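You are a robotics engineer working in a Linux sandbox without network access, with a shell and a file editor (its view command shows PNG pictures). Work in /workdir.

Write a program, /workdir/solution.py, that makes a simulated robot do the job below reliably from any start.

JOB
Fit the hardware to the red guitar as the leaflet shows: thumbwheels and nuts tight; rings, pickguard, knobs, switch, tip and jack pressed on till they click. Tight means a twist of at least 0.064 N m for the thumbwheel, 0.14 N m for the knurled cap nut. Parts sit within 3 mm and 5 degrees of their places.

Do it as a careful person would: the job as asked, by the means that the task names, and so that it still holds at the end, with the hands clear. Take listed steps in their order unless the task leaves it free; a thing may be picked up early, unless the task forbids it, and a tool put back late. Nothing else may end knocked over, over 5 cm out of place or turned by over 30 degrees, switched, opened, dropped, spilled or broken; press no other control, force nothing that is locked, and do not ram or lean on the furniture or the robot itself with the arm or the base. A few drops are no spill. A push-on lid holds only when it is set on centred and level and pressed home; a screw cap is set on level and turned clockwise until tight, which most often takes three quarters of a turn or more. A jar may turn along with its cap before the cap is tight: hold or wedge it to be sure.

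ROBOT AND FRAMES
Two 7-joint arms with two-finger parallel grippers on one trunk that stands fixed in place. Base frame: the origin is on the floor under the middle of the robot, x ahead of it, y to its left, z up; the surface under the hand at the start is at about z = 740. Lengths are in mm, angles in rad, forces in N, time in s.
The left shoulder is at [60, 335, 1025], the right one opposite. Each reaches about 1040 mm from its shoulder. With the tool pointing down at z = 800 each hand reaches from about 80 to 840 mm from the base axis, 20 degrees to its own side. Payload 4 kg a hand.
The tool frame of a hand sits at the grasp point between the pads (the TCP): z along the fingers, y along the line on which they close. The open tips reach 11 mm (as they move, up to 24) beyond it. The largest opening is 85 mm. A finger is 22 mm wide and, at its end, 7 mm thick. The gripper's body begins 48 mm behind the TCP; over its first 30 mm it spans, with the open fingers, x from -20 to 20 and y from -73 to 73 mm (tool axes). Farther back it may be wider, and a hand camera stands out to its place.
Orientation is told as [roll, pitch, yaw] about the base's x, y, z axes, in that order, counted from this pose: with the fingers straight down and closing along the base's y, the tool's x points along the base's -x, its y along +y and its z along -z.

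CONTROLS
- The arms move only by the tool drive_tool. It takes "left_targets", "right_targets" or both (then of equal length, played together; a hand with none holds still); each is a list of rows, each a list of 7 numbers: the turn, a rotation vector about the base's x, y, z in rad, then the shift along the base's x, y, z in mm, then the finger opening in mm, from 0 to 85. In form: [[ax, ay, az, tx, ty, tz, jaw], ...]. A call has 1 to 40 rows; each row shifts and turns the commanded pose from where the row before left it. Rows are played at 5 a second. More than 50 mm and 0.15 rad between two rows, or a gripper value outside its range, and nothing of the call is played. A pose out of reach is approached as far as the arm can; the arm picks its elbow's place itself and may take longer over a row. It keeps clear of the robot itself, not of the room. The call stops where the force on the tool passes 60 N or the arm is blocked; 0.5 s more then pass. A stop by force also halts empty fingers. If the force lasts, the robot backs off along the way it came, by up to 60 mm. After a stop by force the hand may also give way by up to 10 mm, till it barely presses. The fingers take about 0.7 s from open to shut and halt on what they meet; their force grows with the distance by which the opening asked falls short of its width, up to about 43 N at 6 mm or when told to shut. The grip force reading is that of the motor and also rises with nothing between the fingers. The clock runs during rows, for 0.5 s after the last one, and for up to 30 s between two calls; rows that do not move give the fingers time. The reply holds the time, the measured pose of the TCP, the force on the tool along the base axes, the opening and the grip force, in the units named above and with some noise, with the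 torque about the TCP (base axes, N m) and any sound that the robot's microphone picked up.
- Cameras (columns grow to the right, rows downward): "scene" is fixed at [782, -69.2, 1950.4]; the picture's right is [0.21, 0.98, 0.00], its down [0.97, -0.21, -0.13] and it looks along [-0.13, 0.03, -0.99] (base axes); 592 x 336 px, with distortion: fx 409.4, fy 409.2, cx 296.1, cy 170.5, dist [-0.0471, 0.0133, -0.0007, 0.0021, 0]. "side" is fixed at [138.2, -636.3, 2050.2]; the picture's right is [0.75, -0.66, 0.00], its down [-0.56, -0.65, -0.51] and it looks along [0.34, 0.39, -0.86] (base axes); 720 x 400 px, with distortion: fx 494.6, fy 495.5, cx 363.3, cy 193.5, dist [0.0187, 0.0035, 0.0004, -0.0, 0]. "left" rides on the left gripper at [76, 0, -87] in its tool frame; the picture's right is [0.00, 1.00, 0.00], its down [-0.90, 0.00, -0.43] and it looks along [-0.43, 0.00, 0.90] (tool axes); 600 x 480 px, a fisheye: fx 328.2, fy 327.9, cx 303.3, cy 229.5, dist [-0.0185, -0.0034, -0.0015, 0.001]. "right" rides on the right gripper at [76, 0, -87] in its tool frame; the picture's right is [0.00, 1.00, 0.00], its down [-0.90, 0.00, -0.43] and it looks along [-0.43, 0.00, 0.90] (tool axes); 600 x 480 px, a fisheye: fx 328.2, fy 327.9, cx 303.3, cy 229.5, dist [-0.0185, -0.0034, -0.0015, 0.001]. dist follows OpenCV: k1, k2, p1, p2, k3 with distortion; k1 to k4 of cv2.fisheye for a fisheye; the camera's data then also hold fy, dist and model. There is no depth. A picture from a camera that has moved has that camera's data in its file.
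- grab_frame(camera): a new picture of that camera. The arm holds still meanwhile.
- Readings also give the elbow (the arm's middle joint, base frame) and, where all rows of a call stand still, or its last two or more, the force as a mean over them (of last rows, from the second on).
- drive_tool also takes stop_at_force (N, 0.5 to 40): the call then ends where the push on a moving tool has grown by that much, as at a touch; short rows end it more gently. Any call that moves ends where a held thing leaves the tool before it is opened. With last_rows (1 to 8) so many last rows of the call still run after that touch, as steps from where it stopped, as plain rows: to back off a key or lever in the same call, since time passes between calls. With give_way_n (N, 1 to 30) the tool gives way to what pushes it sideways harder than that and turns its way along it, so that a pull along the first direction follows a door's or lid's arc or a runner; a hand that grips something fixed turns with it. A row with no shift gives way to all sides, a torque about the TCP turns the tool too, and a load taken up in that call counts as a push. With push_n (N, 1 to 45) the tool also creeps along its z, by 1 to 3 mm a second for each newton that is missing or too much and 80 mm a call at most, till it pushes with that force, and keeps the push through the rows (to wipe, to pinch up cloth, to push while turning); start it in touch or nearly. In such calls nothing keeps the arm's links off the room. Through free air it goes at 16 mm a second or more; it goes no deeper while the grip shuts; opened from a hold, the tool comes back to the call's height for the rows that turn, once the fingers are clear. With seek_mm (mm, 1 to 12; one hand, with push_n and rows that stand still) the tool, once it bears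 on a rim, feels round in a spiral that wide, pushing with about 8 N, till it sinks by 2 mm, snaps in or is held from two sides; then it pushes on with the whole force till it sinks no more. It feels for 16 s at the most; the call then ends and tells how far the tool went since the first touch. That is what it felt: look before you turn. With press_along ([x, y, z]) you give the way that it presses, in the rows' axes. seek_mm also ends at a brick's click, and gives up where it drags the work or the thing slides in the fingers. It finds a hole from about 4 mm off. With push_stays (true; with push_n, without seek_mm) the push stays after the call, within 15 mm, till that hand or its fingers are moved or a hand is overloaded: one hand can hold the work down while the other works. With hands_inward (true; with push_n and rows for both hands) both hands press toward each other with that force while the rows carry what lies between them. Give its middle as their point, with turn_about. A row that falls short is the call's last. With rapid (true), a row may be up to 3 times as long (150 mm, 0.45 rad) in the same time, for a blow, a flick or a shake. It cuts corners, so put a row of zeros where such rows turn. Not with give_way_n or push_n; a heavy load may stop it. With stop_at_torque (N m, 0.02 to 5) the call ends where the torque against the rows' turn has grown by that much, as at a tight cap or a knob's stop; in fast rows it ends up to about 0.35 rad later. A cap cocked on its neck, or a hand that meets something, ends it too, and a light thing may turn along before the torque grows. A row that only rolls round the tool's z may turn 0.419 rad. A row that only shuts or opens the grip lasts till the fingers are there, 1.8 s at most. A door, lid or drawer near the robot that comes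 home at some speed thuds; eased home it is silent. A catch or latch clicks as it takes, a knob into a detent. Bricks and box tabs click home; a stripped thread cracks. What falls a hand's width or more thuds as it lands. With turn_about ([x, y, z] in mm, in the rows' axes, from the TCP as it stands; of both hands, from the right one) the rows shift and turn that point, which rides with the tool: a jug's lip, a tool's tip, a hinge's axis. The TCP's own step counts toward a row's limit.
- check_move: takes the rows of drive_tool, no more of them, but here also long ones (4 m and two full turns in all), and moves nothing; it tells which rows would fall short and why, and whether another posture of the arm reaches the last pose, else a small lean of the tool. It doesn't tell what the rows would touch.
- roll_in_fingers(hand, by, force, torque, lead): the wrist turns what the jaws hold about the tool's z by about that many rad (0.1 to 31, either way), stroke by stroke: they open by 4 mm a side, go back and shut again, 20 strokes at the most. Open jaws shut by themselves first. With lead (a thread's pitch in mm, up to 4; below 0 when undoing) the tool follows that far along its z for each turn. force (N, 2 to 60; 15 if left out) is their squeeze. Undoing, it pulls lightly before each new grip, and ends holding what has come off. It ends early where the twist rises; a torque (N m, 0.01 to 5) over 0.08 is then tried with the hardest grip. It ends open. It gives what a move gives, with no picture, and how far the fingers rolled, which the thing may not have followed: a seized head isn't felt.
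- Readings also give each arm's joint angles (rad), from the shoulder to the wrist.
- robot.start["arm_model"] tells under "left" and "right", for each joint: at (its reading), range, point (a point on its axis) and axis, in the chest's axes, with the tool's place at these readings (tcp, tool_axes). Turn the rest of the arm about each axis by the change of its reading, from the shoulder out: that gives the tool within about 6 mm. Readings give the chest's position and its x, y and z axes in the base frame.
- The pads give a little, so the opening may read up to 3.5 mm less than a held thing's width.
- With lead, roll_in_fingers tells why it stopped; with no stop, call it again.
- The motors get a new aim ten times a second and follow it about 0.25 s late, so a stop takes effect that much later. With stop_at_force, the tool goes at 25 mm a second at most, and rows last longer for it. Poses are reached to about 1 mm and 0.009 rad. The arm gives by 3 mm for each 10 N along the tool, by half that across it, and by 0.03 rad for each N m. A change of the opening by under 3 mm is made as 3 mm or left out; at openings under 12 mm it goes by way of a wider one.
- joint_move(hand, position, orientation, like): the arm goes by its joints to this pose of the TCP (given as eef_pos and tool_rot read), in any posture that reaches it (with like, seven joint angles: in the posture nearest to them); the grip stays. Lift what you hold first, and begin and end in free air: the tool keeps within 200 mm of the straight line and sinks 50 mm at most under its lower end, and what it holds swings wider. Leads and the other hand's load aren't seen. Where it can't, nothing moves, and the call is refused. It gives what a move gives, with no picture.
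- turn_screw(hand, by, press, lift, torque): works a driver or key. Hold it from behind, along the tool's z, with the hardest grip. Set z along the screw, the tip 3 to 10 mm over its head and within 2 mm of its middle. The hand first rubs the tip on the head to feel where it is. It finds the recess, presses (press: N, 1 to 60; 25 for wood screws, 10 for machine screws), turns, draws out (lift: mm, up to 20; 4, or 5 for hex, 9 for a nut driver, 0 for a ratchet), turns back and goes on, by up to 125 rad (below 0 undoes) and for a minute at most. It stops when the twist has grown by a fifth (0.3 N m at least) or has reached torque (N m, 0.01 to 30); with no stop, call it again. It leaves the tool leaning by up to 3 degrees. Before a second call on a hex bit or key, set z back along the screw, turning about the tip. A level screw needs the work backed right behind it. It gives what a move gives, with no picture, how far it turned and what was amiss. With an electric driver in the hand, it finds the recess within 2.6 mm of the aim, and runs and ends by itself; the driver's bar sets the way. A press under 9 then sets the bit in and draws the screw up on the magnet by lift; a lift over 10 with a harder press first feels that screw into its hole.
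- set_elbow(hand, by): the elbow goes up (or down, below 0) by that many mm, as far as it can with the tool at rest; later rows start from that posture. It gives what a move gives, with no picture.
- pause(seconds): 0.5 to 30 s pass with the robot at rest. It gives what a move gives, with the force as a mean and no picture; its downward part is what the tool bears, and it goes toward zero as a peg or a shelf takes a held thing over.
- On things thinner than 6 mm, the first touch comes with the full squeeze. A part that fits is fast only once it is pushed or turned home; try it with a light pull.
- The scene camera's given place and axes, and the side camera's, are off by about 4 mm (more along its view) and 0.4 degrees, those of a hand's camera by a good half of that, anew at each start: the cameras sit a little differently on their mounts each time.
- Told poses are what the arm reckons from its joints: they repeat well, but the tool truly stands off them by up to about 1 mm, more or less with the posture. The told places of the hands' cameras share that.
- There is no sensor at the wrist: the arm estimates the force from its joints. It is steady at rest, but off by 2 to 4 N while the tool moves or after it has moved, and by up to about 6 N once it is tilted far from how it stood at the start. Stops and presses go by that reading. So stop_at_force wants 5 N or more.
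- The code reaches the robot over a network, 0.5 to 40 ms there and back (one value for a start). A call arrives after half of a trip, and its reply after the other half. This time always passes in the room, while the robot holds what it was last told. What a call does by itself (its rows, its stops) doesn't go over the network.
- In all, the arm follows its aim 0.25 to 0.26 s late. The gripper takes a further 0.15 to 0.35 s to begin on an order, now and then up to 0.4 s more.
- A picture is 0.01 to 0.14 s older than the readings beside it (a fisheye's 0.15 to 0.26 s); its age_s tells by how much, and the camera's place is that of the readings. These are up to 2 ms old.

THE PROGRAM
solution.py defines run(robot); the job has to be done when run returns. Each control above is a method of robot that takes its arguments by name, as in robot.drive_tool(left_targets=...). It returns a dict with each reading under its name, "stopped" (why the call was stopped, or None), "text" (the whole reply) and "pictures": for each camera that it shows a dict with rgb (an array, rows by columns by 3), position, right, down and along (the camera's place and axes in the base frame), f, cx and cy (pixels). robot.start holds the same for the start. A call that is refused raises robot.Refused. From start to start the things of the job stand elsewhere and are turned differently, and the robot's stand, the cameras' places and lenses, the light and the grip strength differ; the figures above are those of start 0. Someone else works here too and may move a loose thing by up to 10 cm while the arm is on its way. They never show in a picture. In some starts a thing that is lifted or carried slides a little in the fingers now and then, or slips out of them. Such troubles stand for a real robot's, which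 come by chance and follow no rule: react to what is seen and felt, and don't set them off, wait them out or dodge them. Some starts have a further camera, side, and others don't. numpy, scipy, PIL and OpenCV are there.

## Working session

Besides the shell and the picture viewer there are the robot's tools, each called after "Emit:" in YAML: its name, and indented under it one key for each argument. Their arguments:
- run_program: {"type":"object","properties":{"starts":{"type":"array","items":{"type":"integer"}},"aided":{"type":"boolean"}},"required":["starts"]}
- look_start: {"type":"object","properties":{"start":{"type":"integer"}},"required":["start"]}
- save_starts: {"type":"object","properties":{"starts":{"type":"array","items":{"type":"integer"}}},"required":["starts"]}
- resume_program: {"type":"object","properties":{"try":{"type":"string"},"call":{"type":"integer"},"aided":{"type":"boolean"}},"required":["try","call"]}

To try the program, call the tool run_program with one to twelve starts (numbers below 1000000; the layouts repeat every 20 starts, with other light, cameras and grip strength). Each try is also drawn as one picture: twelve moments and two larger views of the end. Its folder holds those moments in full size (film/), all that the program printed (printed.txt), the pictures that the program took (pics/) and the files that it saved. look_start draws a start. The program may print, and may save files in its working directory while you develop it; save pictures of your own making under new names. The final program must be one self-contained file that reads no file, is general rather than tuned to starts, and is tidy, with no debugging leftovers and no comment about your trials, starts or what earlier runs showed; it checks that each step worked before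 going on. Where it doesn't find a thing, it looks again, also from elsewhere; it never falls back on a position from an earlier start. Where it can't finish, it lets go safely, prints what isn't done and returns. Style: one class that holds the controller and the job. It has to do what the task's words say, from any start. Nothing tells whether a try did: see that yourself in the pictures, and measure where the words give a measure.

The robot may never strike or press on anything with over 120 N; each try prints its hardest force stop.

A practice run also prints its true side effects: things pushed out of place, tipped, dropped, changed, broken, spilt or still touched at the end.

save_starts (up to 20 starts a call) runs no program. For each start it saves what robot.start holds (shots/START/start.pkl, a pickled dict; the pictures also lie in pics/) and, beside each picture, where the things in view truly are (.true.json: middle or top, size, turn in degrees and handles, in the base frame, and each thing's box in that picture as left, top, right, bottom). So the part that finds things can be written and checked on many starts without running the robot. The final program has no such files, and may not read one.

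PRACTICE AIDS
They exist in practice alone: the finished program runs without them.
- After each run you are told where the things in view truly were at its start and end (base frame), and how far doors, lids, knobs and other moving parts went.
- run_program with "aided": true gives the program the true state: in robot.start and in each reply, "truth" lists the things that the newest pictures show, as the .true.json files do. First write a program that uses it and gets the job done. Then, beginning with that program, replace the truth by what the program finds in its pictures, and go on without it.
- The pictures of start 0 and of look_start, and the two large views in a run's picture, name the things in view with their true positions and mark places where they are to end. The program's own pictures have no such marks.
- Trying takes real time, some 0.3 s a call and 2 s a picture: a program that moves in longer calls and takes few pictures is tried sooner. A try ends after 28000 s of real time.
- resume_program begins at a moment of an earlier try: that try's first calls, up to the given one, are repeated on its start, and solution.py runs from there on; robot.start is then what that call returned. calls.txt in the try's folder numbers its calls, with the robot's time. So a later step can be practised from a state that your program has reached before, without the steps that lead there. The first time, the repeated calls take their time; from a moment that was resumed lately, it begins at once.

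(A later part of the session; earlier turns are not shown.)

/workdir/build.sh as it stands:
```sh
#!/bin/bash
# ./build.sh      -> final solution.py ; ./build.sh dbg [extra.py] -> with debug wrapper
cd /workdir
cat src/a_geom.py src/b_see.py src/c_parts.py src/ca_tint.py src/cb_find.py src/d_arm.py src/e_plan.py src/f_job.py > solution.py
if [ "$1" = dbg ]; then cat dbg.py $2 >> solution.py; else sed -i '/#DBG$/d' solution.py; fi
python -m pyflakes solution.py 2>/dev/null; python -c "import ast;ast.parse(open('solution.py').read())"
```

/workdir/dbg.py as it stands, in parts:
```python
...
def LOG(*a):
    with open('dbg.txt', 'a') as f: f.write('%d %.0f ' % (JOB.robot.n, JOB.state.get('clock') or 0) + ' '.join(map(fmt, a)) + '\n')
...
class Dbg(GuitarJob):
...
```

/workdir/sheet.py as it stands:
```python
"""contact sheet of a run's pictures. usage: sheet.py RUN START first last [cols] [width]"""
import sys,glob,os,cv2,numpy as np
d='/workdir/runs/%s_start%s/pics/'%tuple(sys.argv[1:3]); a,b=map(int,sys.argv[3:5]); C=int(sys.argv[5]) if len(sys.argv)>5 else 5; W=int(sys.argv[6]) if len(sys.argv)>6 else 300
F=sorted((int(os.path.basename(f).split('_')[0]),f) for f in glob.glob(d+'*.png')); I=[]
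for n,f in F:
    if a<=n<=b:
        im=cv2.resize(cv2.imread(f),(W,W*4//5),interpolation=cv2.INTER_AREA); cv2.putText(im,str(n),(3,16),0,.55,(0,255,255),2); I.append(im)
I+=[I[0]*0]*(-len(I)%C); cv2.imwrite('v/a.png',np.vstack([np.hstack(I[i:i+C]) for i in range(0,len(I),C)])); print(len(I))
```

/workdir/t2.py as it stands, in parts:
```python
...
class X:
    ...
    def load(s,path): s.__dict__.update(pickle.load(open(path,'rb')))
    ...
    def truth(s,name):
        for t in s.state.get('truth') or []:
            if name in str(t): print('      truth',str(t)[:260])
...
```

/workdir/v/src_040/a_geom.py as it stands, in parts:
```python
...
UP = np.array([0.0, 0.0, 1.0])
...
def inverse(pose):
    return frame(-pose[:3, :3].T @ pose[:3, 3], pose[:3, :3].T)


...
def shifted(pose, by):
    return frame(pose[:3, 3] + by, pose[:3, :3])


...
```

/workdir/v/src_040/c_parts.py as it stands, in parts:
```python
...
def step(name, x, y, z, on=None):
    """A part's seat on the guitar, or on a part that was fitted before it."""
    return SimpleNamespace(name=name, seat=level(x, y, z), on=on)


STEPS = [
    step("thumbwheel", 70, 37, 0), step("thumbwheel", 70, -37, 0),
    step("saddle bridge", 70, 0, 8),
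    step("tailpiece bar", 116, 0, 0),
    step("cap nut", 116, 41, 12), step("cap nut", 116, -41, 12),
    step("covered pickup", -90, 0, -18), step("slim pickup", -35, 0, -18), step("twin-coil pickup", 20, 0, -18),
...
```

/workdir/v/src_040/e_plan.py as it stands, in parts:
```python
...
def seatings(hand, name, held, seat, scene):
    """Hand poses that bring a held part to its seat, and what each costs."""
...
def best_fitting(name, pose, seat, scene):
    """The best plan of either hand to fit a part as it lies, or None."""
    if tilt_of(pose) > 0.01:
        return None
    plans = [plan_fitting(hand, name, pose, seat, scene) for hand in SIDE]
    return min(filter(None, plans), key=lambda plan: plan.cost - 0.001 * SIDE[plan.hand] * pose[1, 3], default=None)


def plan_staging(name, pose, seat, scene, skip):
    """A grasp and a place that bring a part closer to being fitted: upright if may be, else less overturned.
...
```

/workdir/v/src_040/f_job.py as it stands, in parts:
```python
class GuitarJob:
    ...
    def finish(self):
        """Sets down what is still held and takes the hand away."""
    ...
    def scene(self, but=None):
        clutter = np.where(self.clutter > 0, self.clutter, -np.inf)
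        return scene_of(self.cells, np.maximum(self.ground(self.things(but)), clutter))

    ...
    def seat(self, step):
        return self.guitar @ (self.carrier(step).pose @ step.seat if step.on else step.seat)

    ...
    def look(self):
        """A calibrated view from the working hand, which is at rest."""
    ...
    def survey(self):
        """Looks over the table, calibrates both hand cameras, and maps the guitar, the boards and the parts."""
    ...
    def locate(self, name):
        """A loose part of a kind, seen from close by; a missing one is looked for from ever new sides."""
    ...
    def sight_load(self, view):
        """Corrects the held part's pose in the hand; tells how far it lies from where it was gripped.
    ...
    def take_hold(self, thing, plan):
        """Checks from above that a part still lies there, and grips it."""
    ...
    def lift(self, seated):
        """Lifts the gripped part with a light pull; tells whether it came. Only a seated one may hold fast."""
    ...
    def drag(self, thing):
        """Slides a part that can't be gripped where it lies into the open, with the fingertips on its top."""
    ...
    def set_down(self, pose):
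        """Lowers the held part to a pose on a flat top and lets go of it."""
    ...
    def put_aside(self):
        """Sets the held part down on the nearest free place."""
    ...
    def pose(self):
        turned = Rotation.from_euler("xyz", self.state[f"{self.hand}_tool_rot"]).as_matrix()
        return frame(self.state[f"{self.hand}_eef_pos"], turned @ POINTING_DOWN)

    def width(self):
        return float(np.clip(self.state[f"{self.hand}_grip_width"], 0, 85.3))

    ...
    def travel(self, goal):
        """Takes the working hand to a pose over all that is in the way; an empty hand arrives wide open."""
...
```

View /workdir/v/a.png

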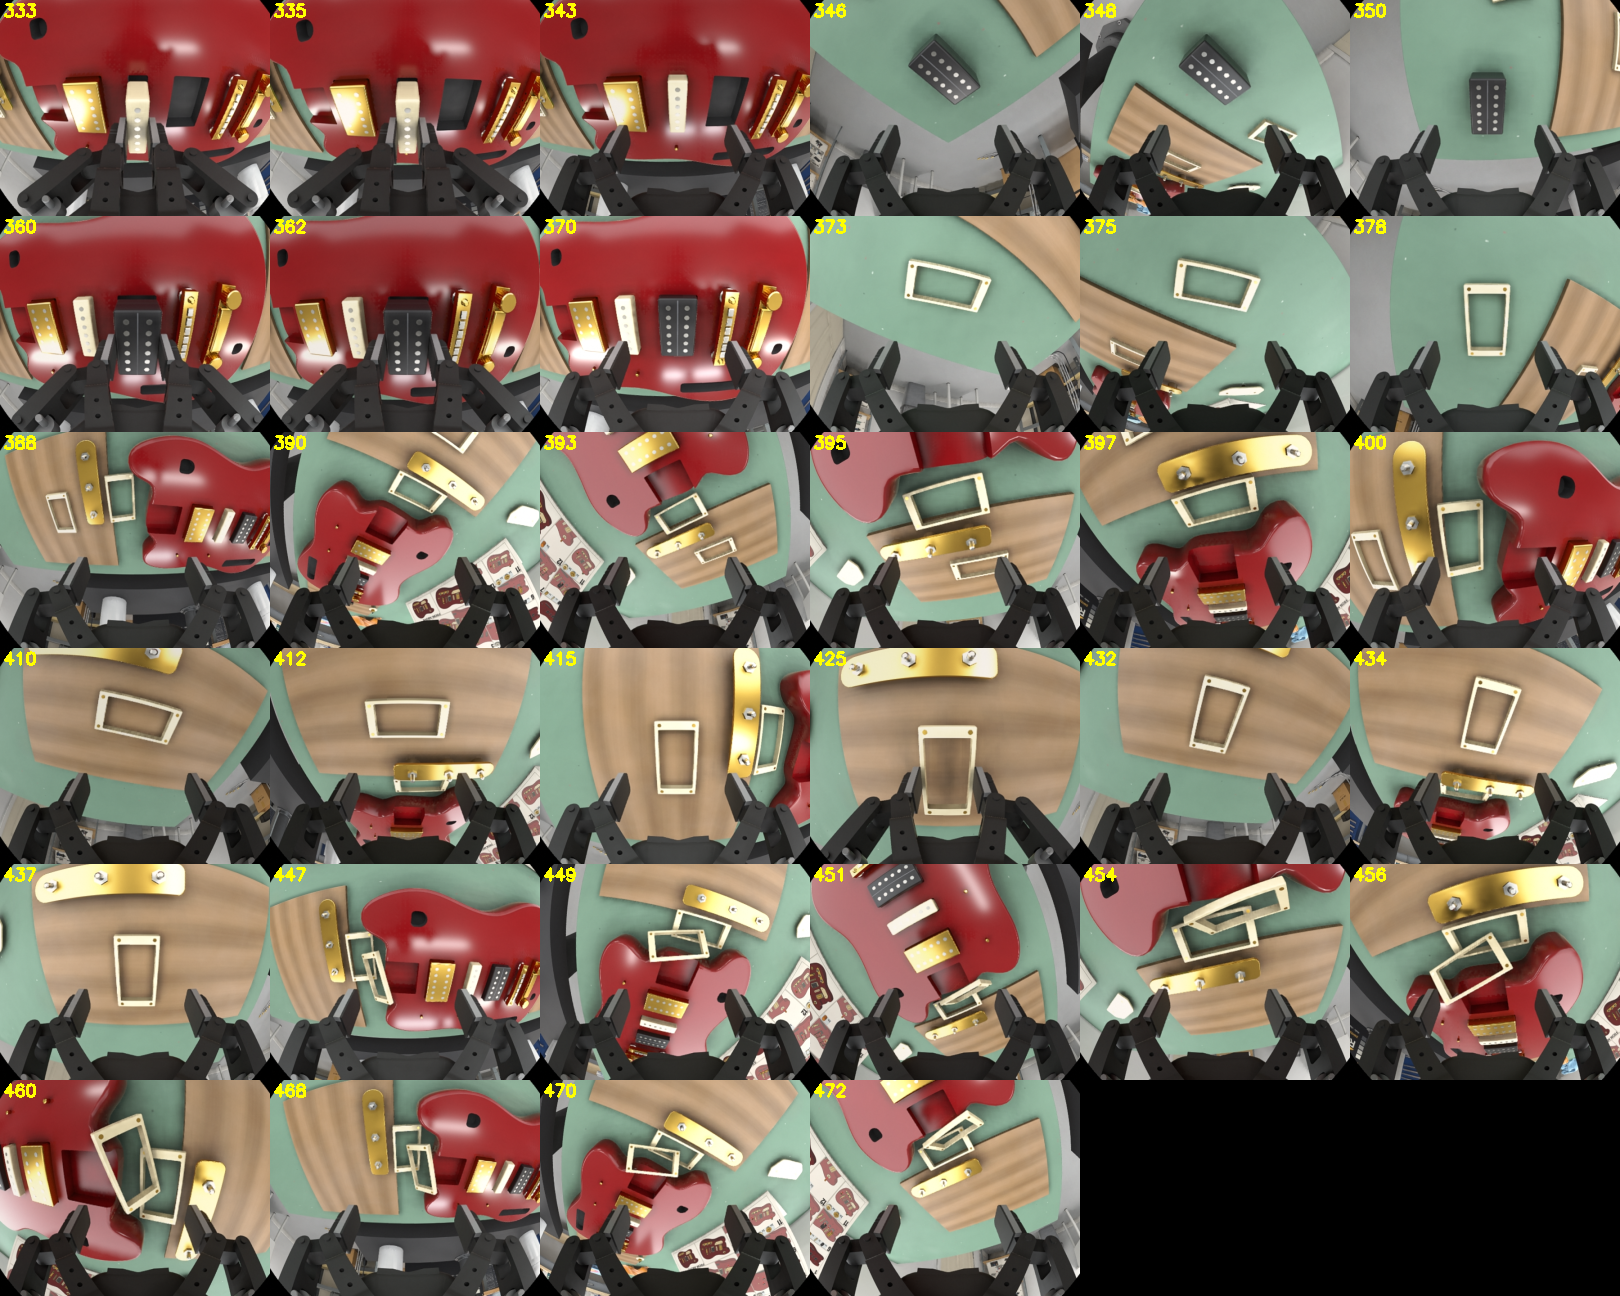

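```bash
cd /workdir && grep -H -E "PRINT The .*(slipped|slid|left the tool)" runs/0{22,23,29,30,31,38}_start*/dbg.txt | sed -E 's/runs\///; s/\/dbg.txt:[0-9]+ [0-9]+ PRINT//' | cut -c1-90 | sort | uniq -c | awk '{$1=$1};1' | sed -E 's/ The / /; s/: it / /; s/(out of|in) the fingers//' | column -c 200; python sheet.py 040 216 0 0 >/dev/null; sed -n '/9 of 19/,$p' runs/040_start216/printed.txt | head -0; awk '{print $1,$2,$4}' runs/040_start216/calls.txt | awk '$3=="roll_in_fingers"{l=$1} END{print l}'; ls runs/040_start216/pics | grep png | sed 's/_.*//' | tr '\n' ' '
```

```text
324
000 000 000 000 008 011 013 015 018 020 022 025 027 032 035 037 039 042 044 046 049 057 062 066 077 080 096 1001 1005 1009 100 1018 1027 1032 1038 1047 1049 105 1060 109 119 121 124 127 131 136 146 156 160 164 174 176 190 194 197 200 209 218 220 223 233 235 243 246 248 252 257 259 261 263 265 269 278 280 288 292 296 300 309 311 329 332 336 340 349 351 368 372 374 376 385 387 395 397 400 402 411 413 421 424 426 428 438 440 448 451 453 456 465 467 469 471 473 477 486 488 498 502 504 507 516 525 527 530 540 542 544 546 548 551 560 562 564 566 568 570 572 574 583 585 588 590 593 595 597 599 601 603 606 608 610 612 614 616 618 621 623 625 634 642 644 647 656 664 666 669 678 680 691 695 697 700 709 711 723 725 727 729 738 740 748 753 757 761 771 773 784 788 792 796 805 807 817 821 825 829 839 841 852 855 859 862 871 873 885 888 892 896 906 914 917 922 932 934 944 949 953 957 967 976 980 984 993 bash: column: command not found
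```

```bash
cd /workdir && grep -H -E "PRINT The .*(slipped|slid|left the tool)" runs/0{22,23,29,30,31,38}_start*/dbg.txt | sed -E 's/runs\///; s/\/dbg.txt:[0-9]+ [0-9]+ PRINT//' | cut -c1-90 | sort | uniq -c | awk '{$1=$1};1' | sed -E 's/ The / /; s/: it / /; s/(out of|in) the fingers//; s/_start/\//' | tr '\n' ';' | fold -w 220; python sheet.py 040 216 450 680 8 200
```

```text
14 022/20 switch tip has slid ;1 022/22 cap nut slipped ;1 022/23 cap nut slipped ;1 022/23 switch tip has slid ;1 022/24 jack slipped ;2 022/26 switch tip has slid ;1 022/27 pickup ring slipped ;1 022/29 switch tip has 
slid ;1 022/29 switch slipped ;1 022/30 switch tip has slid ;14 022/34 switch tip has slid ;1 023/40 cap nut has slid ;6 023/47 cap nut has slid ;15 023/47 switch tip has slid ;2 023/47 thumbwheel has slid ;3 023/49 thum
bwheel has slid ;8 023/51 cap nut has slid ;2 023/51 control plate has slid ;6 023/51 switch tip has slid ;5 023/51 thumbwheel has slid ;1 023/52 control knob slipped ;1 023/52 covered pickup has slid ;1 023/52 slim pick
up has slid ;3 023/53 cap nut has slid ;4 023/53 thumbwheel has slid ;2 023/54 cap nut has slid ;1 023/54 cap nut slipped ;2 023/54 thumbwheel has slid ;8 023/55 cap nut has slid ;15 023/55 switch tip has slid ;2 023/56 
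cap nut has slid ;1 023/56 covered pickup slipped ;2 023/56 pickguard has slid ;3 023/56 switch tip has slid ;1 023/56 twin-coil pickup has slid ;2 023/56 twin-coil pickup slipped ;1 023/56 twin-coil pickup: the arm stop
ped in row 1 (right hand): the held thing le;1 023/56 twin-coil pickup: the arm stopped in row 4 (left hand): the held thing lef;5 023/57 cap nut has slid ;1 023/57 covered pickup has slid ;1 023/57 slim pickup has slid 
;1 023/57 thumbwheel has slid ;4 023/58 cap nut has slid ;1 023/58 control knob slipped ;1 023/58 pickguard slipped ;1 023/58 pickguard: the arm stopped in row 7 (left hand): the held thing left the t;15 023/58 switch ti
p has slid ;1 023/58 switch slipped ;3 023/58 thumbwheel has slid ;1 023/59 cap nut has slid ;1 023/59 jack slipped ;1 023/59 slim pickup slipped ;1 029/103 saddle bridge has slid ;4 029/107 covered pickup has slid ;1 02
9/112 cap nut slipped ;1 029/113 cap nut slipped ;1 029/114 thumbwheel slipped ;1 030/201 cap nut slipped ;1 030/201 pickguard: the arm stopped in row 1 (left hand): the held thing left the;1 030/201 thumbwheel slipped ;
1 030/204 covered pickup slipped ;1 030/204 switch slipped ;1 030/205 switch tip has slid ;1 030/211 switch tip has slid ;1 031/120 control plate slipped ;1 031/120 saddle bridge slipped ;1 031/120 slim pickup slipped ;1
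 031/125 covered pickup slipped ;1 031/125 twin-coil pickup slipped ;1 031/132 jack slipped ;2 031/134 thumbwheel slipped ;2 031/135 control knob has slid ;1 031/135 control knob slipped ;1 031/135 control plate has slid
 ;1 031/136 cap nut slipped ;1 031/136 saddle bridge slipped ;2 031/136 slim pickup has slid ;1 031/139 twin-coil pickup slipped ;64
```

View /workdir/v/a.png

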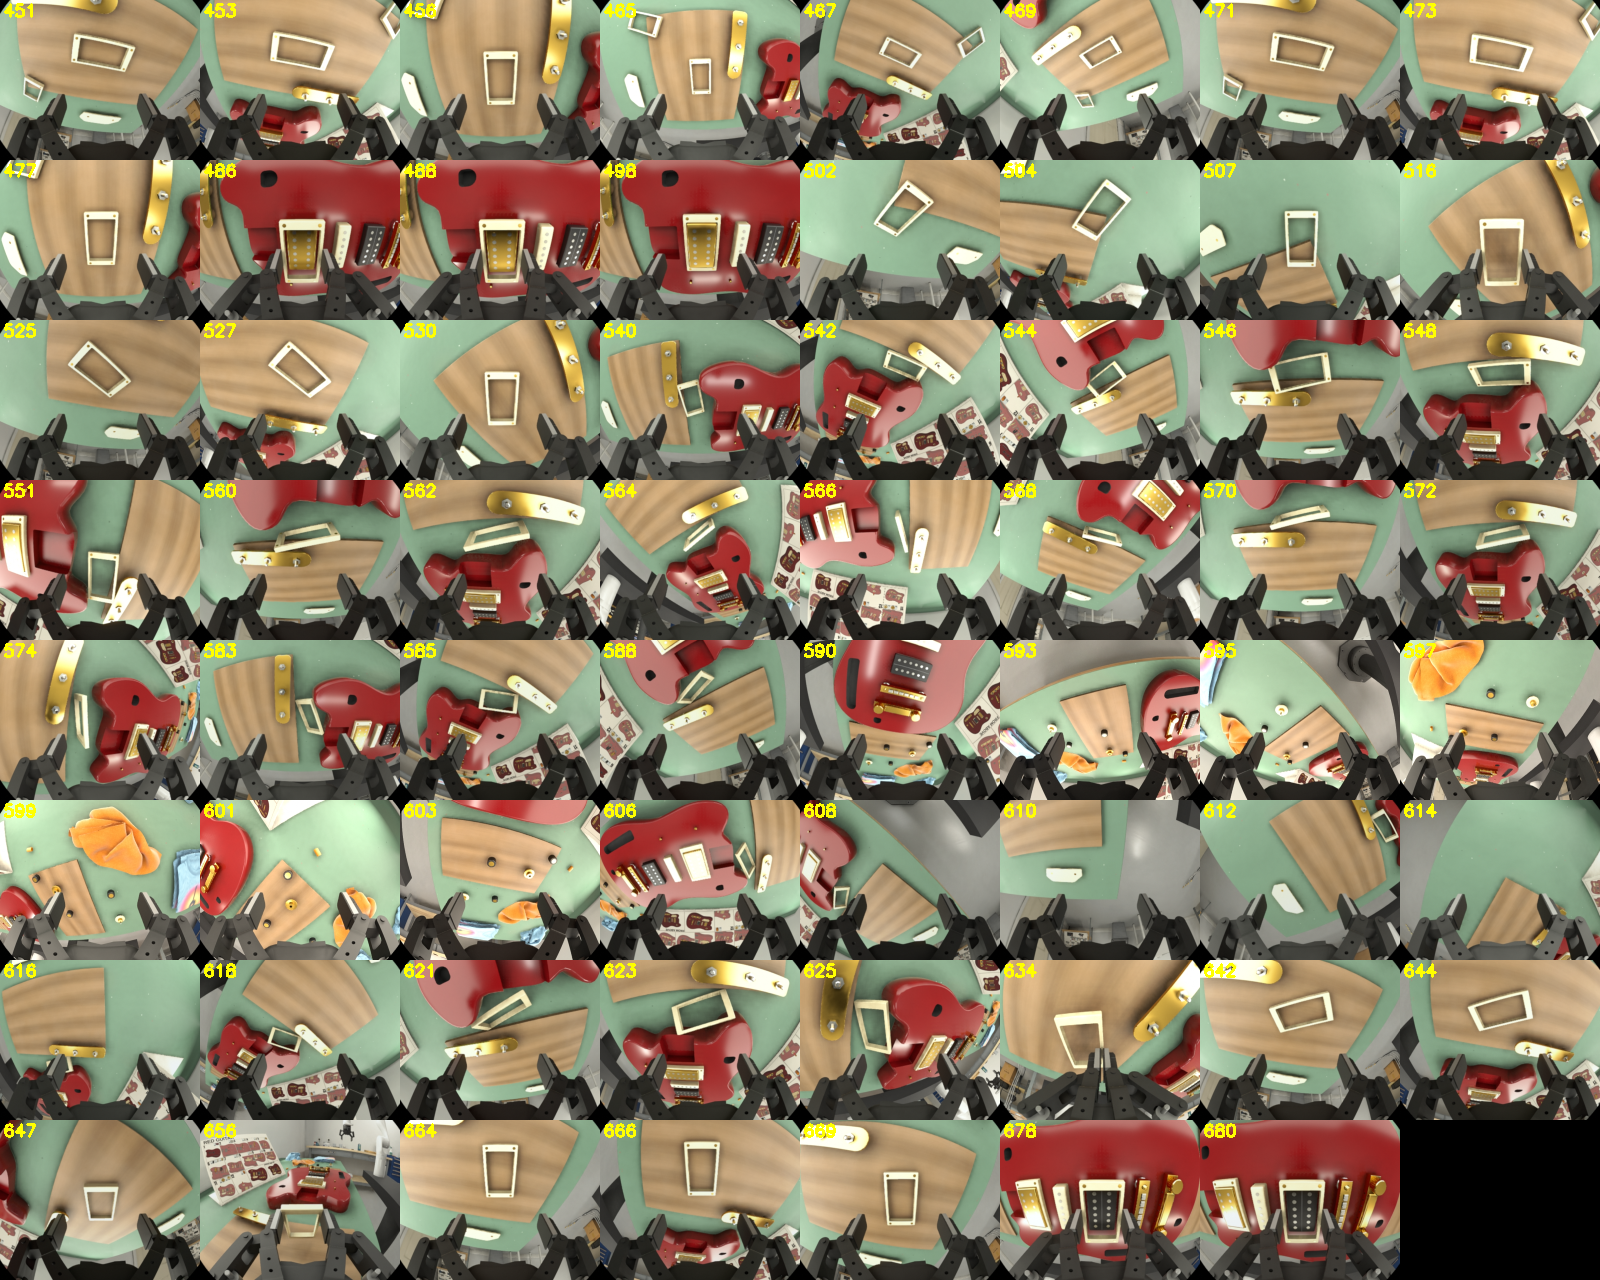

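```bash
cd /workdir && cat > x6.py <<'E'


# test of the ring's grip: carried to and fro, with the slide measured by sight
CAP = 900
def trial(s):
    s.survey(); step = STEPS[9]; hear = s.hear
    for n in range(10):
        try:
            LOG('== TRY', n)
            if s.load: s.put_aside()
            t = s.locate(step.name); task = t.name, t.pose, s.seat(step), s.scene(t)
            LOG('   truth', [(q.get('centre'), q.get('tilt')) for q in (s.truth['things'] if isinstance(s.truth, dict) else s.truth or ()) if 'ring' in str(q.get('name'))])
            p = best_fitting(*task)
            if not p:
                p = plan_staging(*task, n)
                if not p: s.drag(t); continue
                s.take_hold(t, p); s.lift(False); s.set_down(p.spot); continue
            s.take_hold(t, p); st = lambda w: LOG('   ', w, s.pose()[:3, 3], 'w', s.width(), 'gf', s.state[s.hand + '_grasp_force'], s.state[s.hand + '_contact_force'])
            st('gripped'); s.sight_load(s.look()); s.lift(False); st('lifted'); s.sight_load(s.look()); home = t.pose
            poses, costs = seatings(s.hand, step.name, s.load.held, s.seat(step), s.scene())
            for k in range(2):
                s.travel(shifted(poses[costs.argmin()], 25 * UP)); st('there'); s.sight_load(s.look())
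                s.travel(shifted(home @ inverse(s.load.held), 18 * UP)); st('back'); s.sight_load(s.look())
            s.set_down(home)
        except (RuntimeError, LookupError, s.robot.Refused) as e: LOG('PRINT FAILED', e, s.pose()[:3, 3])
    s.finish()
Dbg.run = trial
E
./build.sh dbg x6.py
```

```text
(no output)
```

Emit:
run_program:
  starts: [213,216,214]
  aided: true

```text
start 213: the program ran to its end; ended at 562 s after 312 calls; force stops 0; side effects: none; picture: runs/041_start213/film.png
truly, at the start (base frame, mm): painted guitar middle [448.0, 55.0, 773.0], turned -94.0 degrees; covered pickup middle [410.0, 488.0, 763.0], turned -176.0 degrees; twin-coil pickup middle [360.0, 602.0, 755.0], turned -92.0 degrees; slim pickup middle [329.0, 348.0, 763.0], turned 127.0 degrees; control plate middle [511.0, 318.0, 764.0], turned 0.0 degrees; saddle bridge middle [415.0, -223.0, 755.0], turned -108.0 degrees; tailpiece bar middle [683.0, -281.0, 748.0], turned -62.0 degrees; pickup ring middle [527.0, 583.0, 744.0], turned 106.0 degrees; pickup ring middle [454.0, 392.0, 752.0], turned -90.0 degrees; control knob middle [439.0, -285.0, 756.0], turned -90.0 degrees; control knob middle [380.0, -449.0, 748.0], turned 31.0 degrees; control knob middle [489.0, -227.0, 756.0], turned -90.0 degrees; pickguard middle [724.0, 374.0, 746.0], turned -155.0 degrees; thumbwheel middle [473.0, -450.0, 744.0], turned 76.0 degrees; knurled cap nut middle [551.0, -296.0, 755.0], turned -90.0 degrees; thumbwheel middle [320.0, -242.0, 752.0], turned 129.0 degrees
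truly, at the end (base frame, mm): painted guitar middle [448.0, 55.0, 773.0], turned -94.0 degrees; covered pickup middle [412.0, 493.0, 763.0], turned -177.0 degrees; twin-coil pickup middle [360.0, 602.0, 755.0], turned -92.0 degrees; slim pickup middle [329.0, 348.0, 763.0], turned 127.0 degrees; control plate middle [507.0, 328.0, 764.0], turned -7.0 degrees; saddle bridge middle [415.0, -223.0, 755.0], turned -108.0 degrees; tailpiece bar middle [683.0, -281.0, 748.0], turned -62.0 degrees; pickup ring middle [456.0, 346.0, 761.0], turned 126.0 degrees; pickup ring middle [479.0, 581.0, 744.0], turned -90.0 degrees; control knob middle [439.0, -285.0, 756.0], turned -90.0 degrees; control knob middle [380.0, -449.0, 748.0], turned 31.0 degrees; control knob middle [489.0, -227.0, 756.0], turned -90.0 degrees; pickguard middle [724.0, 374.0, 746.0], turned -155.0 degrees; thumbwheel middle [473.0, -450.0, 744.0], turned 76.0 degrees; knurled cap nut middle [551.0, -296.0, 755.0], turned -90.0 degrees; thumbwheel middle [320.0, -242.0, 752.0], turned 129.0 degrees

start 216: the program ran to its end; ended at 543 s after 361 calls; force stops 0; side effects: none; picture: runs/041_start216/film.png
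truly, at the start (base frame, mm): painted guitar middle [536.0, 92.0, 773.0], turned -91.0 degrees; covered pickup middle [670.0, 465.0, 763.0], turned -59.0 degrees; twin-coil pickup middle [370.0, 550.0, 755.0], turned -177.0 degrees; slim pickup middle [427.0, 399.0, 763.0], turned 104.0 degrees; control plate middle [641.0, 360.0, 764.0], turned 178.0 degrees; saddle bridge middle [414.0, -359.0, 751.0], turned 166.0 degrees; tailpiece bar middle [591.0, -171.0, 756.0], turned 66.0 degrees; pickup ring middle [700.0, 565.0, 750.0], turned -22.0 degrees; pickup ring middle [564.0, 437.0, 752.0], turned -88.0 degrees; control knob middle [539.0, -235.0, 756.0], turned -90.0 degrees; control knob middle [582.0, -386.0, 748.0], turned 123.0 degrees; control knob middle [691.0, -182.0, 756.0], turned 149.0 degrees; pickguard middle [517.0, 637.0, 746.0], turned 177.0 degrees; thumbwheel middle [414.0, -211.0, 752.0], turned -1.0 degrees; knurled cap nut middle [442.0, -277.0, 755.0], turned -91.0 degrees; thumbwheel middle [502.0, -324.0, 752.0], turned -64.0 degrees
truly, at the end (base frame, mm): painted guitar middle [536.0, 92.0, 773.0], turned -91.0 degrees; covered pickup middle [670.0, 465.0, 763.0], turned -59.0 degrees; twin-coil pickup middle [370.0, 550.0, 755.0], turned -177.0 degrees; slim pickup middle [427.0, 399.0, 763.0], turned 104.0 degrees; control plate middle [641.0, 360.0, 764.0], turned 178.0 degrees; saddle bridge middle [414.0, -359.0, 751.0], turned 166.0 degrees; tailpiece bar middle [591.0, -171.0, 756.0], turned 66.0 degrees; pickup ring middle [701.0, 565.0, 750.0], turned -22.0 degrees; pickup ring middle [551.0, 249.0, 788.0], turned -91.0 degrees; control knob middle [539.0, -235.0, 756.0], turned -90.0 degrees; control knob middle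 [582.0, -386.0, 748.0], turned 123.0 degrees; control knob middle [691.0, -182.0, 756.0], turned 149.0 degrees; pickguard middle [517.0, 637.0, 746.0], turned 177.0 degrees; thumbwheel middle [414.0, -211.0, 752.0], turned -1.0 degrees; knurled cap nut middle [442.0, -277.0, 755.0], turned -91.0 degrees; thumbwheel middle [502.0, -324.0, 752.0], turned -64.0 degrees

start 214: the program ran to its end; ended at 565 s after 399 calls; force stops 0; side effects: none; picture: runs/041_start214/film.png
truly, at the start (base frame, mm): painted guitar middle [646.0, -56.0, 773.0], turned -90.0 degrees; covered pickup middle [553.0, 197.0, 763.0], turned -86.0 degrees; twin-coil pickup middle [608.0, 494.0, 755.0], turned -132.0 degrees; slim pickup middle [946.0, 240.0, 755.0], turned 126.0 degrees; control plate middle [695.0, 204.0, 764.0], turned -1.0 degrees; saddle bridge middle [509.0, -340.0, 755.0], turned 97.0 degrees; tailpiece bar middle [711.0, -325.0, 756.0], turned -90.0 degrees; pickup ring middle [726.0, 454.0, 744.0], turned -102.0 degrees; pickup ring middle [640.0, 280.0, 752.0], turned -91.0 degrees; control knob middle [639.0, -385.0, 756.0], turned -90.0 degrees; control knob middle [736.0, -407.0, 756.0], turned -89.0 degrees; control knob middle [706.0, -449.0, 756.0], turned 133.0 degrees; pickguard middle [750.0, 320.0, 754.0], turned -91.0 degrees; thumbwheel middle [521.0, -441.0, 752.0], turned -113.0 degrees; knurled cap nut middle [763.0, -450.0, 755.0], turned 76.0 degrees; thumbwheel middle [601.0, -553.0, 744.0], turned -89.0 degrees
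truly, at the end (base frame, mm): painted guitar middle [646.0, -56.0, 773.0], turned -90.0 degrees; covered pickup middle [553.0, 197.0, 763.0], turned -86.0 degrees; twin-coil pickup middle [608.0, 494.0, 755.0], turned -132.0 degrees; slim pickup middle [946.0, 240.0, 755.0], turned 126.0 degrees; control plate middle [695.0, 204.0, 764.0], turned -1.0 degrees; saddle bridge middle [509.0, -340.0, 755.0], turned 97.0 degrees; tailpiece bar middle [711.0, -325.0, 756.0], turned -90.0 degrees; pickup ring middle [726.0, 454.0, 744.0], turned -102.0 degrees; pickup ring middle [647.0, 279.0, 752.0], turned -92.0 degrees; control knob middle [639.0, -385.0, 756.0], turned -90.0 degrees; control knob middle [736.0, -407.0, 756.0], turned -89.0 degrees; control knob middle [706.0, -449.0, 756.0], turned 133.0 degrees; pickguard middle [750.0, 320.0, 754.0], turned -91.0 degrees; thumbwheel middle [521.0, -441.0, 752.0], turned -113.0 degrees; knurled cap nut middle [763.0, -450.0, 755.0], turned 76.0 degrees; thumbwheel middle [601.0, -553.0, 744.0], turned -89.0 degrees
```

```bash
cd /workdir && for s in 213 216; do echo "--- $s"; sed -n '/== TRY 0/,/== TRY 5/p' runs/041_start$s/dbg.txt | grep -v -E "truth|joint_move|search|new " | cut -c1-150 | head -62; done; echo; grep -c FAILED runs/041_start21?/dbg.txt; sed -n '/== TRY 0/,/== TRY 1/p' runs/041_start214/dbg.txt | cut -c1-150
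```

```text
--- 213
41 51 == TRY 0
45 77  inspect pickup ring [526.5 582.7 743.7] y106 t0 s0.77 -> pickup ring [526.6 582.6 743.8] y106 t0 s0.54 [6.5 7.9 7.8 6.8 3.3] ['picku t180 y94 0
45 77  pick left pitch 0.00 cost 0.00 open 61 to seat q3 -0.18
52 89    shut to 46.80
52 89    width 46.80 held [0.1 -0.0 24.1]
52 89     gripped [526.0 583.0 764.1] w 46.80 gf 34.50 [-0.4, 0.9, 0.8]
53 89    load slid 0.46 0.64 [-0.1 -0.1 0.4] [0.4 -0.2 0.0]
54 91     lifted [525.6 582.6 773.1] w 46.80 gf 34.60 [-1.6, 0.9, -0.4]
55 91    load slid 0.42 0.65 [-0.0 -0.1 0.4] [0.3 -0.2 0.0]
57 96     there [452.3 140.8 833.3] w 46.80 gf 34.40 [-1.1, 1.1, -1.0]
58 96    load slid 0.26 0.68 [0.0 -0.1 0.2] [0.4 -0.1 0.0]
60 101     back [527.2 582.8 782.1] w 46.80 gf 34.70 [0.5, -0.1, -1.1]
61 101    load slid 0.44 0.62 [-0.0 -0.1 0.4] [0.5 -0.1 0.1]
63 107     there [452.2 141.4 832.3] w 46.80 gf 34.70 [-0.5, 1.8, 1.2]
64 107    load slid 0.26 0.69 [0.0 -0.1 0.2] [0.3 -0.1 0.0]
65 107    stopped stopped in row 13 (left hand): the held thing left the tool; the commanded pose is now the measured one
65 110 PRINT FAILED it slipped out of the fingers [509.0 479.7 826.1]
65 110 == TRY 1
76 133  inspect pickup ring [501.9 446.9 751.6] y98 t0 s0.59 -> pickup ring [501.8 446.9 751.8] y98 t0 s0.57 [7.1 7.9 7.0 7.6 0.0] ['picku t180 y-36 0
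76 133  pick left pitch 7.50 cost 2.19 open 17.80 to [497.5 581.1 740.0] q3 0.09
83 146    shut to 3.60
83 146    width 3.60 held [0.4 21.6 27.0]
88 151    load slid 0.50 0.66 [-0.5 -0.1 0.2] [-0.3 -0.6 0.3]
92 158    set down pickup ring [497.6 581.4 743.8] y75 t0 s1.00
92 158 == TRY 2
98 168  inspect pickup ring [497.6 581.4 743.8] y75 t0 s1.00 -> pickup ring [498.0 581.0 743.8] y75 t0 s0.56 [7.1 8.2 7.3 6.4 0.5] ['picku t180 y4 0.2
98 168  pick left pitch -0.00 cost 0.00 open 61 to seat q3 0.13
105 181    shut to 47.10
105 181    width 47.10 held [-0.2 -0.0 23.7]
105 181     gripped [497.9 581.4 763.7] w 47.10 gf 34.40 [-0.5, 0.3, 1.5]
106 181    load slid 0.56 0.66 [-0.1 -0.0 0.5] [-0.3 -0.1 -0.3]
107 182     lifted [497.8 580.9 773.7] w 47.10 gf 34.30 [-0.4, 0.0, 0.3]
108 182    load slid 0.53 0.64 [-0.1 -0.0 0.5] [-0.1 -0.1 -0.3]
110 188     there [452.5 141.4 832.4] w 47.10 gf 34.30 [-1.7, 1.6, 1.0]
111 188    load slid 0.34 0.68 [-0.0 -0.1 0.3] [0.5 0.1 -0.3]
112 188    stopped stopped in row 14 (left hand): the held thing left the tool; the commanded pose is now the measured one
112 191 PRINT FAILED it slipped out of the fingers [491.0 505.8 824.8]
112 191 == TRY 3
123 214  inspect pickup ring [488.1 473.2 751.9] y81 t0 s0.57 -> pickup ring [487.7 473.4 751.8] y80 t0 s0.53 [6.9 7.8 7.2 7.0 3.5] ['picku t180 y-152
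123 214  pick left pitch -0.00 cost 0.01 open 61 to seat q3 0.34
130 227    shut to 46.80
130 227    width 46.80 held [0.0 -0.0 23.8]
130 227     gripped [487.5 473.3 771.8] w 46.80 gf 34.90 [-1.2, -0.1, 2.6]
131 227    load slid 0.64 0.69 [-0.3 -0.0 0.5] [0.1 -0.1 -0.1]
132 228     lifted [487.3 473.2 781.6] w 46.80 gf 34.80 [-1.1, 0.1, 0.1]
133 228    load slid 0.56 0.70 [-0.3 -0.0 0.5] [0.1 -0.1 -0.1]
135 232     there [452.1 141.2 833.0] w 46.80 gf 34.70 [-1.8, 0.5, 1.0]
136 232    load slid 0.43 0.68 [-0.2 -0.1 0.4] [0.4 0.1 -0.1]
138 237     back [488.5 473.6 790.4] w 46.80 gf 34.60 [-0.4, -0.1, 1.0]
139 237    load slid 0.52 0.67 [-0.2 -0.0 0.5] [0.1 -0.1 -0.1]
141 241     there [452.9 141.0 833.4] w 46.80 gf 34.60 [-1.7, 1.4, 1.2]
142 241    load slid 0.39 0.69 [-0.2 -0.1 0.3] [0.1 -0.0 -0.1]
144 246     back [487.0 473.1 790.5] w 46.80 gf 34.60 [-1.5, 0.6, 0.8]
145 246    load slid 0.53 0.68 [-0.3 -0.0 0.5] [0.1 -0.1 -0.1]
149 248    load slid 0.54 0.68 [-0.3 -0.0 0.5] [0.0 -0.1 -0.1]
152 254    set down pickup ring [487.7 473.9 751.8] y80 t0 s1.00
152 254 == TRY 4
158 265  inspect pickup ring [487.7 473.9 751.8] y80 t0 s1.00 -> pickup ring [488.2 474.2 751.8] y81 t0 s0.60 [7.3 8.0 7.2 7.6 0.1] ['picku t180 y-135
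158 265  pick left pitch -0.00 cost 0.01 open 61 to seat q3 0.33
165 277    shut to 46.80
165 277    width 46.80 held [-1.0 -0.0 23.8]
165 277     gripped [488.9 474.1 771.8] w 46.80 gf 35.20 [-0.9, 0.7, 1.4]
--- 216
41 59 == TRY 0
45 88  inspect pickup ring [565.1 436.6 751.3] y92 t0 s0.71 -> pickup ring [564.6 437.1 751.8] y92 t0 s0.55 [6.8 7.8 7.2 7.6 2.0] ['picku t180 y12 0.2
45 88  pick left pitch 0.00 cost 0.00 open 61 to seat q3 -0.15
52 100    shut to 46.80
52 100    width 46.80 held [-0.1 0.0 23.9]
52 100     gripped [564.2 437.2 771.9] w 46.80 gf 36.40 [-1.1, 1.3, 0.1]
53 100    load slid 0.54 0.62 [-0.3 -0.1 0.4] [0.3 -0.0 -0.1]
54 102     lifted [564.1 437.1 781.6] w 46.80 gf 36.60 [-1.0, 1.0, -3.0]
55 102    load slid 0.47 0.64 [-0.2 -0.1 0.4] [0.3 0.0 -0.1]
57 106     there [538.7 178.7 833.3] w 46.80 gf 36.90 [0.6, 0.6, 0.7]
58 106    load slid 0.27 0.65 [-0.1 -0.1 0.2] [0.1 0.2 -0.1]
60 110     back [564.3 436.9 790.1] w 46.80 gf 36.80 [0.3, -0.2, 1.1]
61 110    load slid 0.44 0.62 [-0.2 -0.1 0.4] [0.2 -0.0 -0.1]
63 114     there [538.5 179.3 833.5] w 46.80 gf 36.70 [0.6, -0.1, -1.3]
64 114    load slid 0.27 0.65 [-0.1 -0.1 0.2] [0.1 0.2 -0.1]
66 118     back [564.3 436.8 790.2] w 46.80 gf 36.50 [1.6, 0.9, -1.2]
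67 118    load slid 0.50 0.61 [-0.2 -0.1 0.4] [-0.1 0.0 -0.1]
71 122    load slid 0.51 0.61 [-0.2 -0.1 0.4] [-0.1 -0.0 -0.1]
74 128    set down pickup ring [565.0 437.4 751.8] y92 t0 s1.00
74 128 == TRY 1
80 138  inspect pickup ring [565.0 437.4 751.8] y92 t0 s1.00 -> pickup ring [565.3 437.3 751.8] y92 t0 s0.58 [6.9 8.1 7.2 7.6 3.3] ['picku t180 y-33 0
80 138  pick left pitch 0.00 cost 0.00 open 61 to seat q3 -0.15
87 150    shut to 46.80
87 150    width 46.80 held [-0.4 0.0 23.7]
87 150     gripped [565.6 437.7 771.7] w 46.80 gf 37.10 [-2.2, -0.2, -1.0]
88 150    load slid 0.44 0.62 [-0.0 -0.1 0.4] [0.1 -0.1 0.1]
89 152     lifted [565.4 437.1 781.5] w 46.80 gf 37.00 [-1.8, 0.1, -4.0]
90 152    load slid 0.43 0.66 [-0.0 -0.1 0.4] [0.3 -0.1 0.1]
92 156     there [537.8 179.6 833.8] w 46.80 gf 36.70 [0.4, 0.3, 0.2]
93 156    load slid 0.29 0.67 [0.1 -0.1 0.2] [0.1 0.1 0.1]
95 160     back [566.4 437.7 789.1] w 46.80 gf 36.90 [-1.8, 0.0, -2.1]
96 160    load slid 0.42 0.64 [0.0 -0.1 0.4] [0.2 -0.0 0.1]
98 164     there [538.4 179.0 833.4] w 46.80 gf 37.30 [-0.2, -0.2, -1.5]
99 164    load slid 0.28 0.67 [0.1 -0.1 0.2] [0.1 0.1 0.1]
101 167    stopped stopped in row 1 (left hand): the held thing left the tool; the commanded pose is now the measured one
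101 168 PRINT FAILED it slipped out of the fingers [565.2 435.8 809.9]
101 168 == TRY 2
113 192  inspect pickup ring [565.8 436.2 751.5] y92 t1 s0.53 -> pickup ring [565.7 436.2 751.8] y92 t0 s0.54 [6.8 7.8 7.2 7.6 2.7] ['picku t180 y25 0
113 192  pick left pitch 0.00 cost 0.00 open 61 to seat q3 -0.16
120 204    shut to 46.80
120 204    width 46.80 held [-0.3 0.0 23.7]
120 204     gripped [565.4 437.1 771.7] w 46.80 gf 36.80 [0.8, -0.8, 0.6]
121 204    load slid 0.49 0.64 [-0.1 -0.1 0.5] [0.1 -0.1 -0.0]
122 206     lifted [565.9 436.0 782.1] w 46.80 gf 37.20 [0.5, -1.7, -2.5]
123 206    load slid 0.44 0.66 [-0.1 -0.1 0.4] [0.1 -0.1 -0.0]
125 210     there [538.5 179.5 832.8] w 46.80 gf 36.60 [-0.6, 1.2, -0.7]
126 210    load slid 0.27 0.67 [0.1 -0.1 0.2] [-0.1 0.1 0.0]
128 214     back [565.9 436.8 789.4] w 46.80 gf 36.80 [0.0, 0.1, -0.2]
129 214    load slid 0.45 0.64 [-0.1 -0.1 0.4] [-0.0 -0.1 -0.0]
131 218     there [539.2 178.4 833.3] w 46.80 gf 36.70 [-0.4, 0.1, -1.0]
132 218    load slid 0.26 0.67 [0.1 -0.1 0.2] [-0.1 0.1 0.0]
134 222     back [566.2 437.1 789.9] w 46.80 gf 36.90 [0.7, 0.7, 1.5]
135 222    load slid 0.42 0.64 [-0.1 -0.1 0.4] [0.0 -0.1 0.0]
139 225    load slid 0.45 0.63 [-0.1 -0.1 0.4] [0.0 -0.1 0.0]
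143 232    set down pickup ring [566.1 436.0 751.8] y92 t0 s1.00
143 232 == TRY 3
149 242  inspect pickup ring [566.1 436.0 751.8] y92 t0 s1.00 -> pickup ring [567.6 436.1 751.8] y93 t0 s0.48 [6.3 7.1 7.2 8.0 2.6] ['picku t180 y117 
149 242  pick left pitch -0.00 cost 0.00 open 61 to seat q3 -0.15
156 255    shut to 46.80
156 255    width 46.80 held [-0.0 -0.0 23.6]
156 255     gripped [566.5 436.1 771.6] w 46.80 gf 36.50 [-1.4, -0.1, -0.8]
157 255    load slid 0.40 0.63 [0.1 -0.1 0.4] [0.2 -0.2 0.1]

runs/041_start213/dbg.txt:4
runs/041_start214/dbg.txt:0
runs/041_start216/dbg.txt:2
41 53 == TRY 0
45 78  inspect pickup ring [639.7 279.2 750.6] y89 t1 s0.73 -> pickup ring [639.5 279.6 751.8] y88 t0 s0.61 [7.2 7.9 7.7 7.3 4.8] ['picku t180 y177 0.
45 78    truth [([726.0, 454.0, 744.0], 0), ([640.0, 280.0, 752.0], 0)]
45 78  pick left pitch 0.00 cost 0.09 open 61 to seat q3 0.01
52 90    shut to 46.90
52 90    width 46.90 held [0.4 -0.0 23.6]
52 90     gripped [639.0 279.5 771.5] w 46.90 gf 36.50 [0.3, -2.4, 0.4]
53 90    load slid 0.87 0.65 [-0.3 -0.0 0.8] [0.4 -0.0 0.2]
54 91     lifted [639.5 280.1 781.7] w 46.90 gf 36.80 [1.0, -1.9, 0.1]
55 91    load slid 0.78 0.65 [-0.3 -0.0 0.7] [0.1 -0.1 0.1]
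57 95     there [645.2 30.3 832.4] w 46.90 gf 36.60 [0.7, -1.0, 0.0]
58 95    load slid 0.67 0.61 [-0.2 0.0 0.6] [-0.2 0.1 0.1]
60 99     back [639.2 279.7 790.0] w 46.90 gf 36.60 [0.1, -1.2, 0.3]
61 99    load slid 0.81 0.63 [-0.3 -0.0 0.8] [0.3 -0.2 0.1]
63 102     there [644.7 30.2 832.0] w 46.90 gf 36.70 [-0.4, -0.5, -1.1]
64 102    load slid 0.53 0.62 [-0.3 0.0 0.4] [0.1 -0.7 0.1]
66 106     back [639.8 280.1 789.8] w 46.90 gf 36.30 [-0.1, -1.2, 0.6]
67 106    load slid 0.81 0.63 [-0.3 -0.0 0.8] [0.2 -0.2 0.1]
71 109    load slid 0.80 0.63 [-0.3 -0.0 0.7] [0.3 -0.2 0.2]
75 116    set down pickup ring [639.7 279.2 751.8] y89 t0 s1.00
75 116 == TRY 1
```

```bash
cd /workdir && cat build.sh && ./build.sh && wc solution.py && grep -n "DBG" solution.py | head; diff -r src v/src_040 && echo same; ls
```

```text
#!/bin/bash
# ./build.sh      -> final solution.py ; ./build.sh dbg [extra.py] -> with debug wrapper
cd /workdir
cat src/a_geom.py src/b_see.py src/c_parts.py src/ca_tint.py src/cb_find.py src/d_arm.py src/e_plan.py src/f_job.py > solution.py
if [ "$1" = dbg ]; then cat dbg.py $2 >> solution.py; else sed -i '/#DBG$/d' solution.py; fi
python -m pyflakes solution.py 2>/dev/null; python -c "import ast;ast.parse(open('solution.py').read())"
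  2134  13940 110510 solution.py
same
base.py
both.sh
build.sh
cal1.py
cal2.py
cal3.py
cal4.py
cal5.py
cal6.py
cam.py
corr13.pkl
dbg.py
dev.py
ed.py
ims.py
lg.sh
mont.py
o1.py
o10.py
o11.py
o12.py
o2.py
o3.py
o4.py
o5.py
o6.py
o7.py
o8.py
o9.py
p1.py
pics
prep.py
q1.py
q2.py
r1.py
r10.py
r11.py
r12.py
r13.py
r2.py
r3.py
r4.py
r5.py
r6.py
r7.py
r8.py
r9.py
runs
s1.py
sheet.py
shots
sm.sh
solution.py
src
start0
t1.py
t2.py
t3.py
u1.py
u10.py
u11.py
u12.py
u13.py
u2.py
u3.py
u4.py
u5.py
u6.py
u7.py
u8.py
u9.py
v
w1.py
w2.py
w2.sh
w3.py
w4.py
w5.py
w6.py
x1.py
x2.py
x3.py
x4.py
x5.py
x6.py
```

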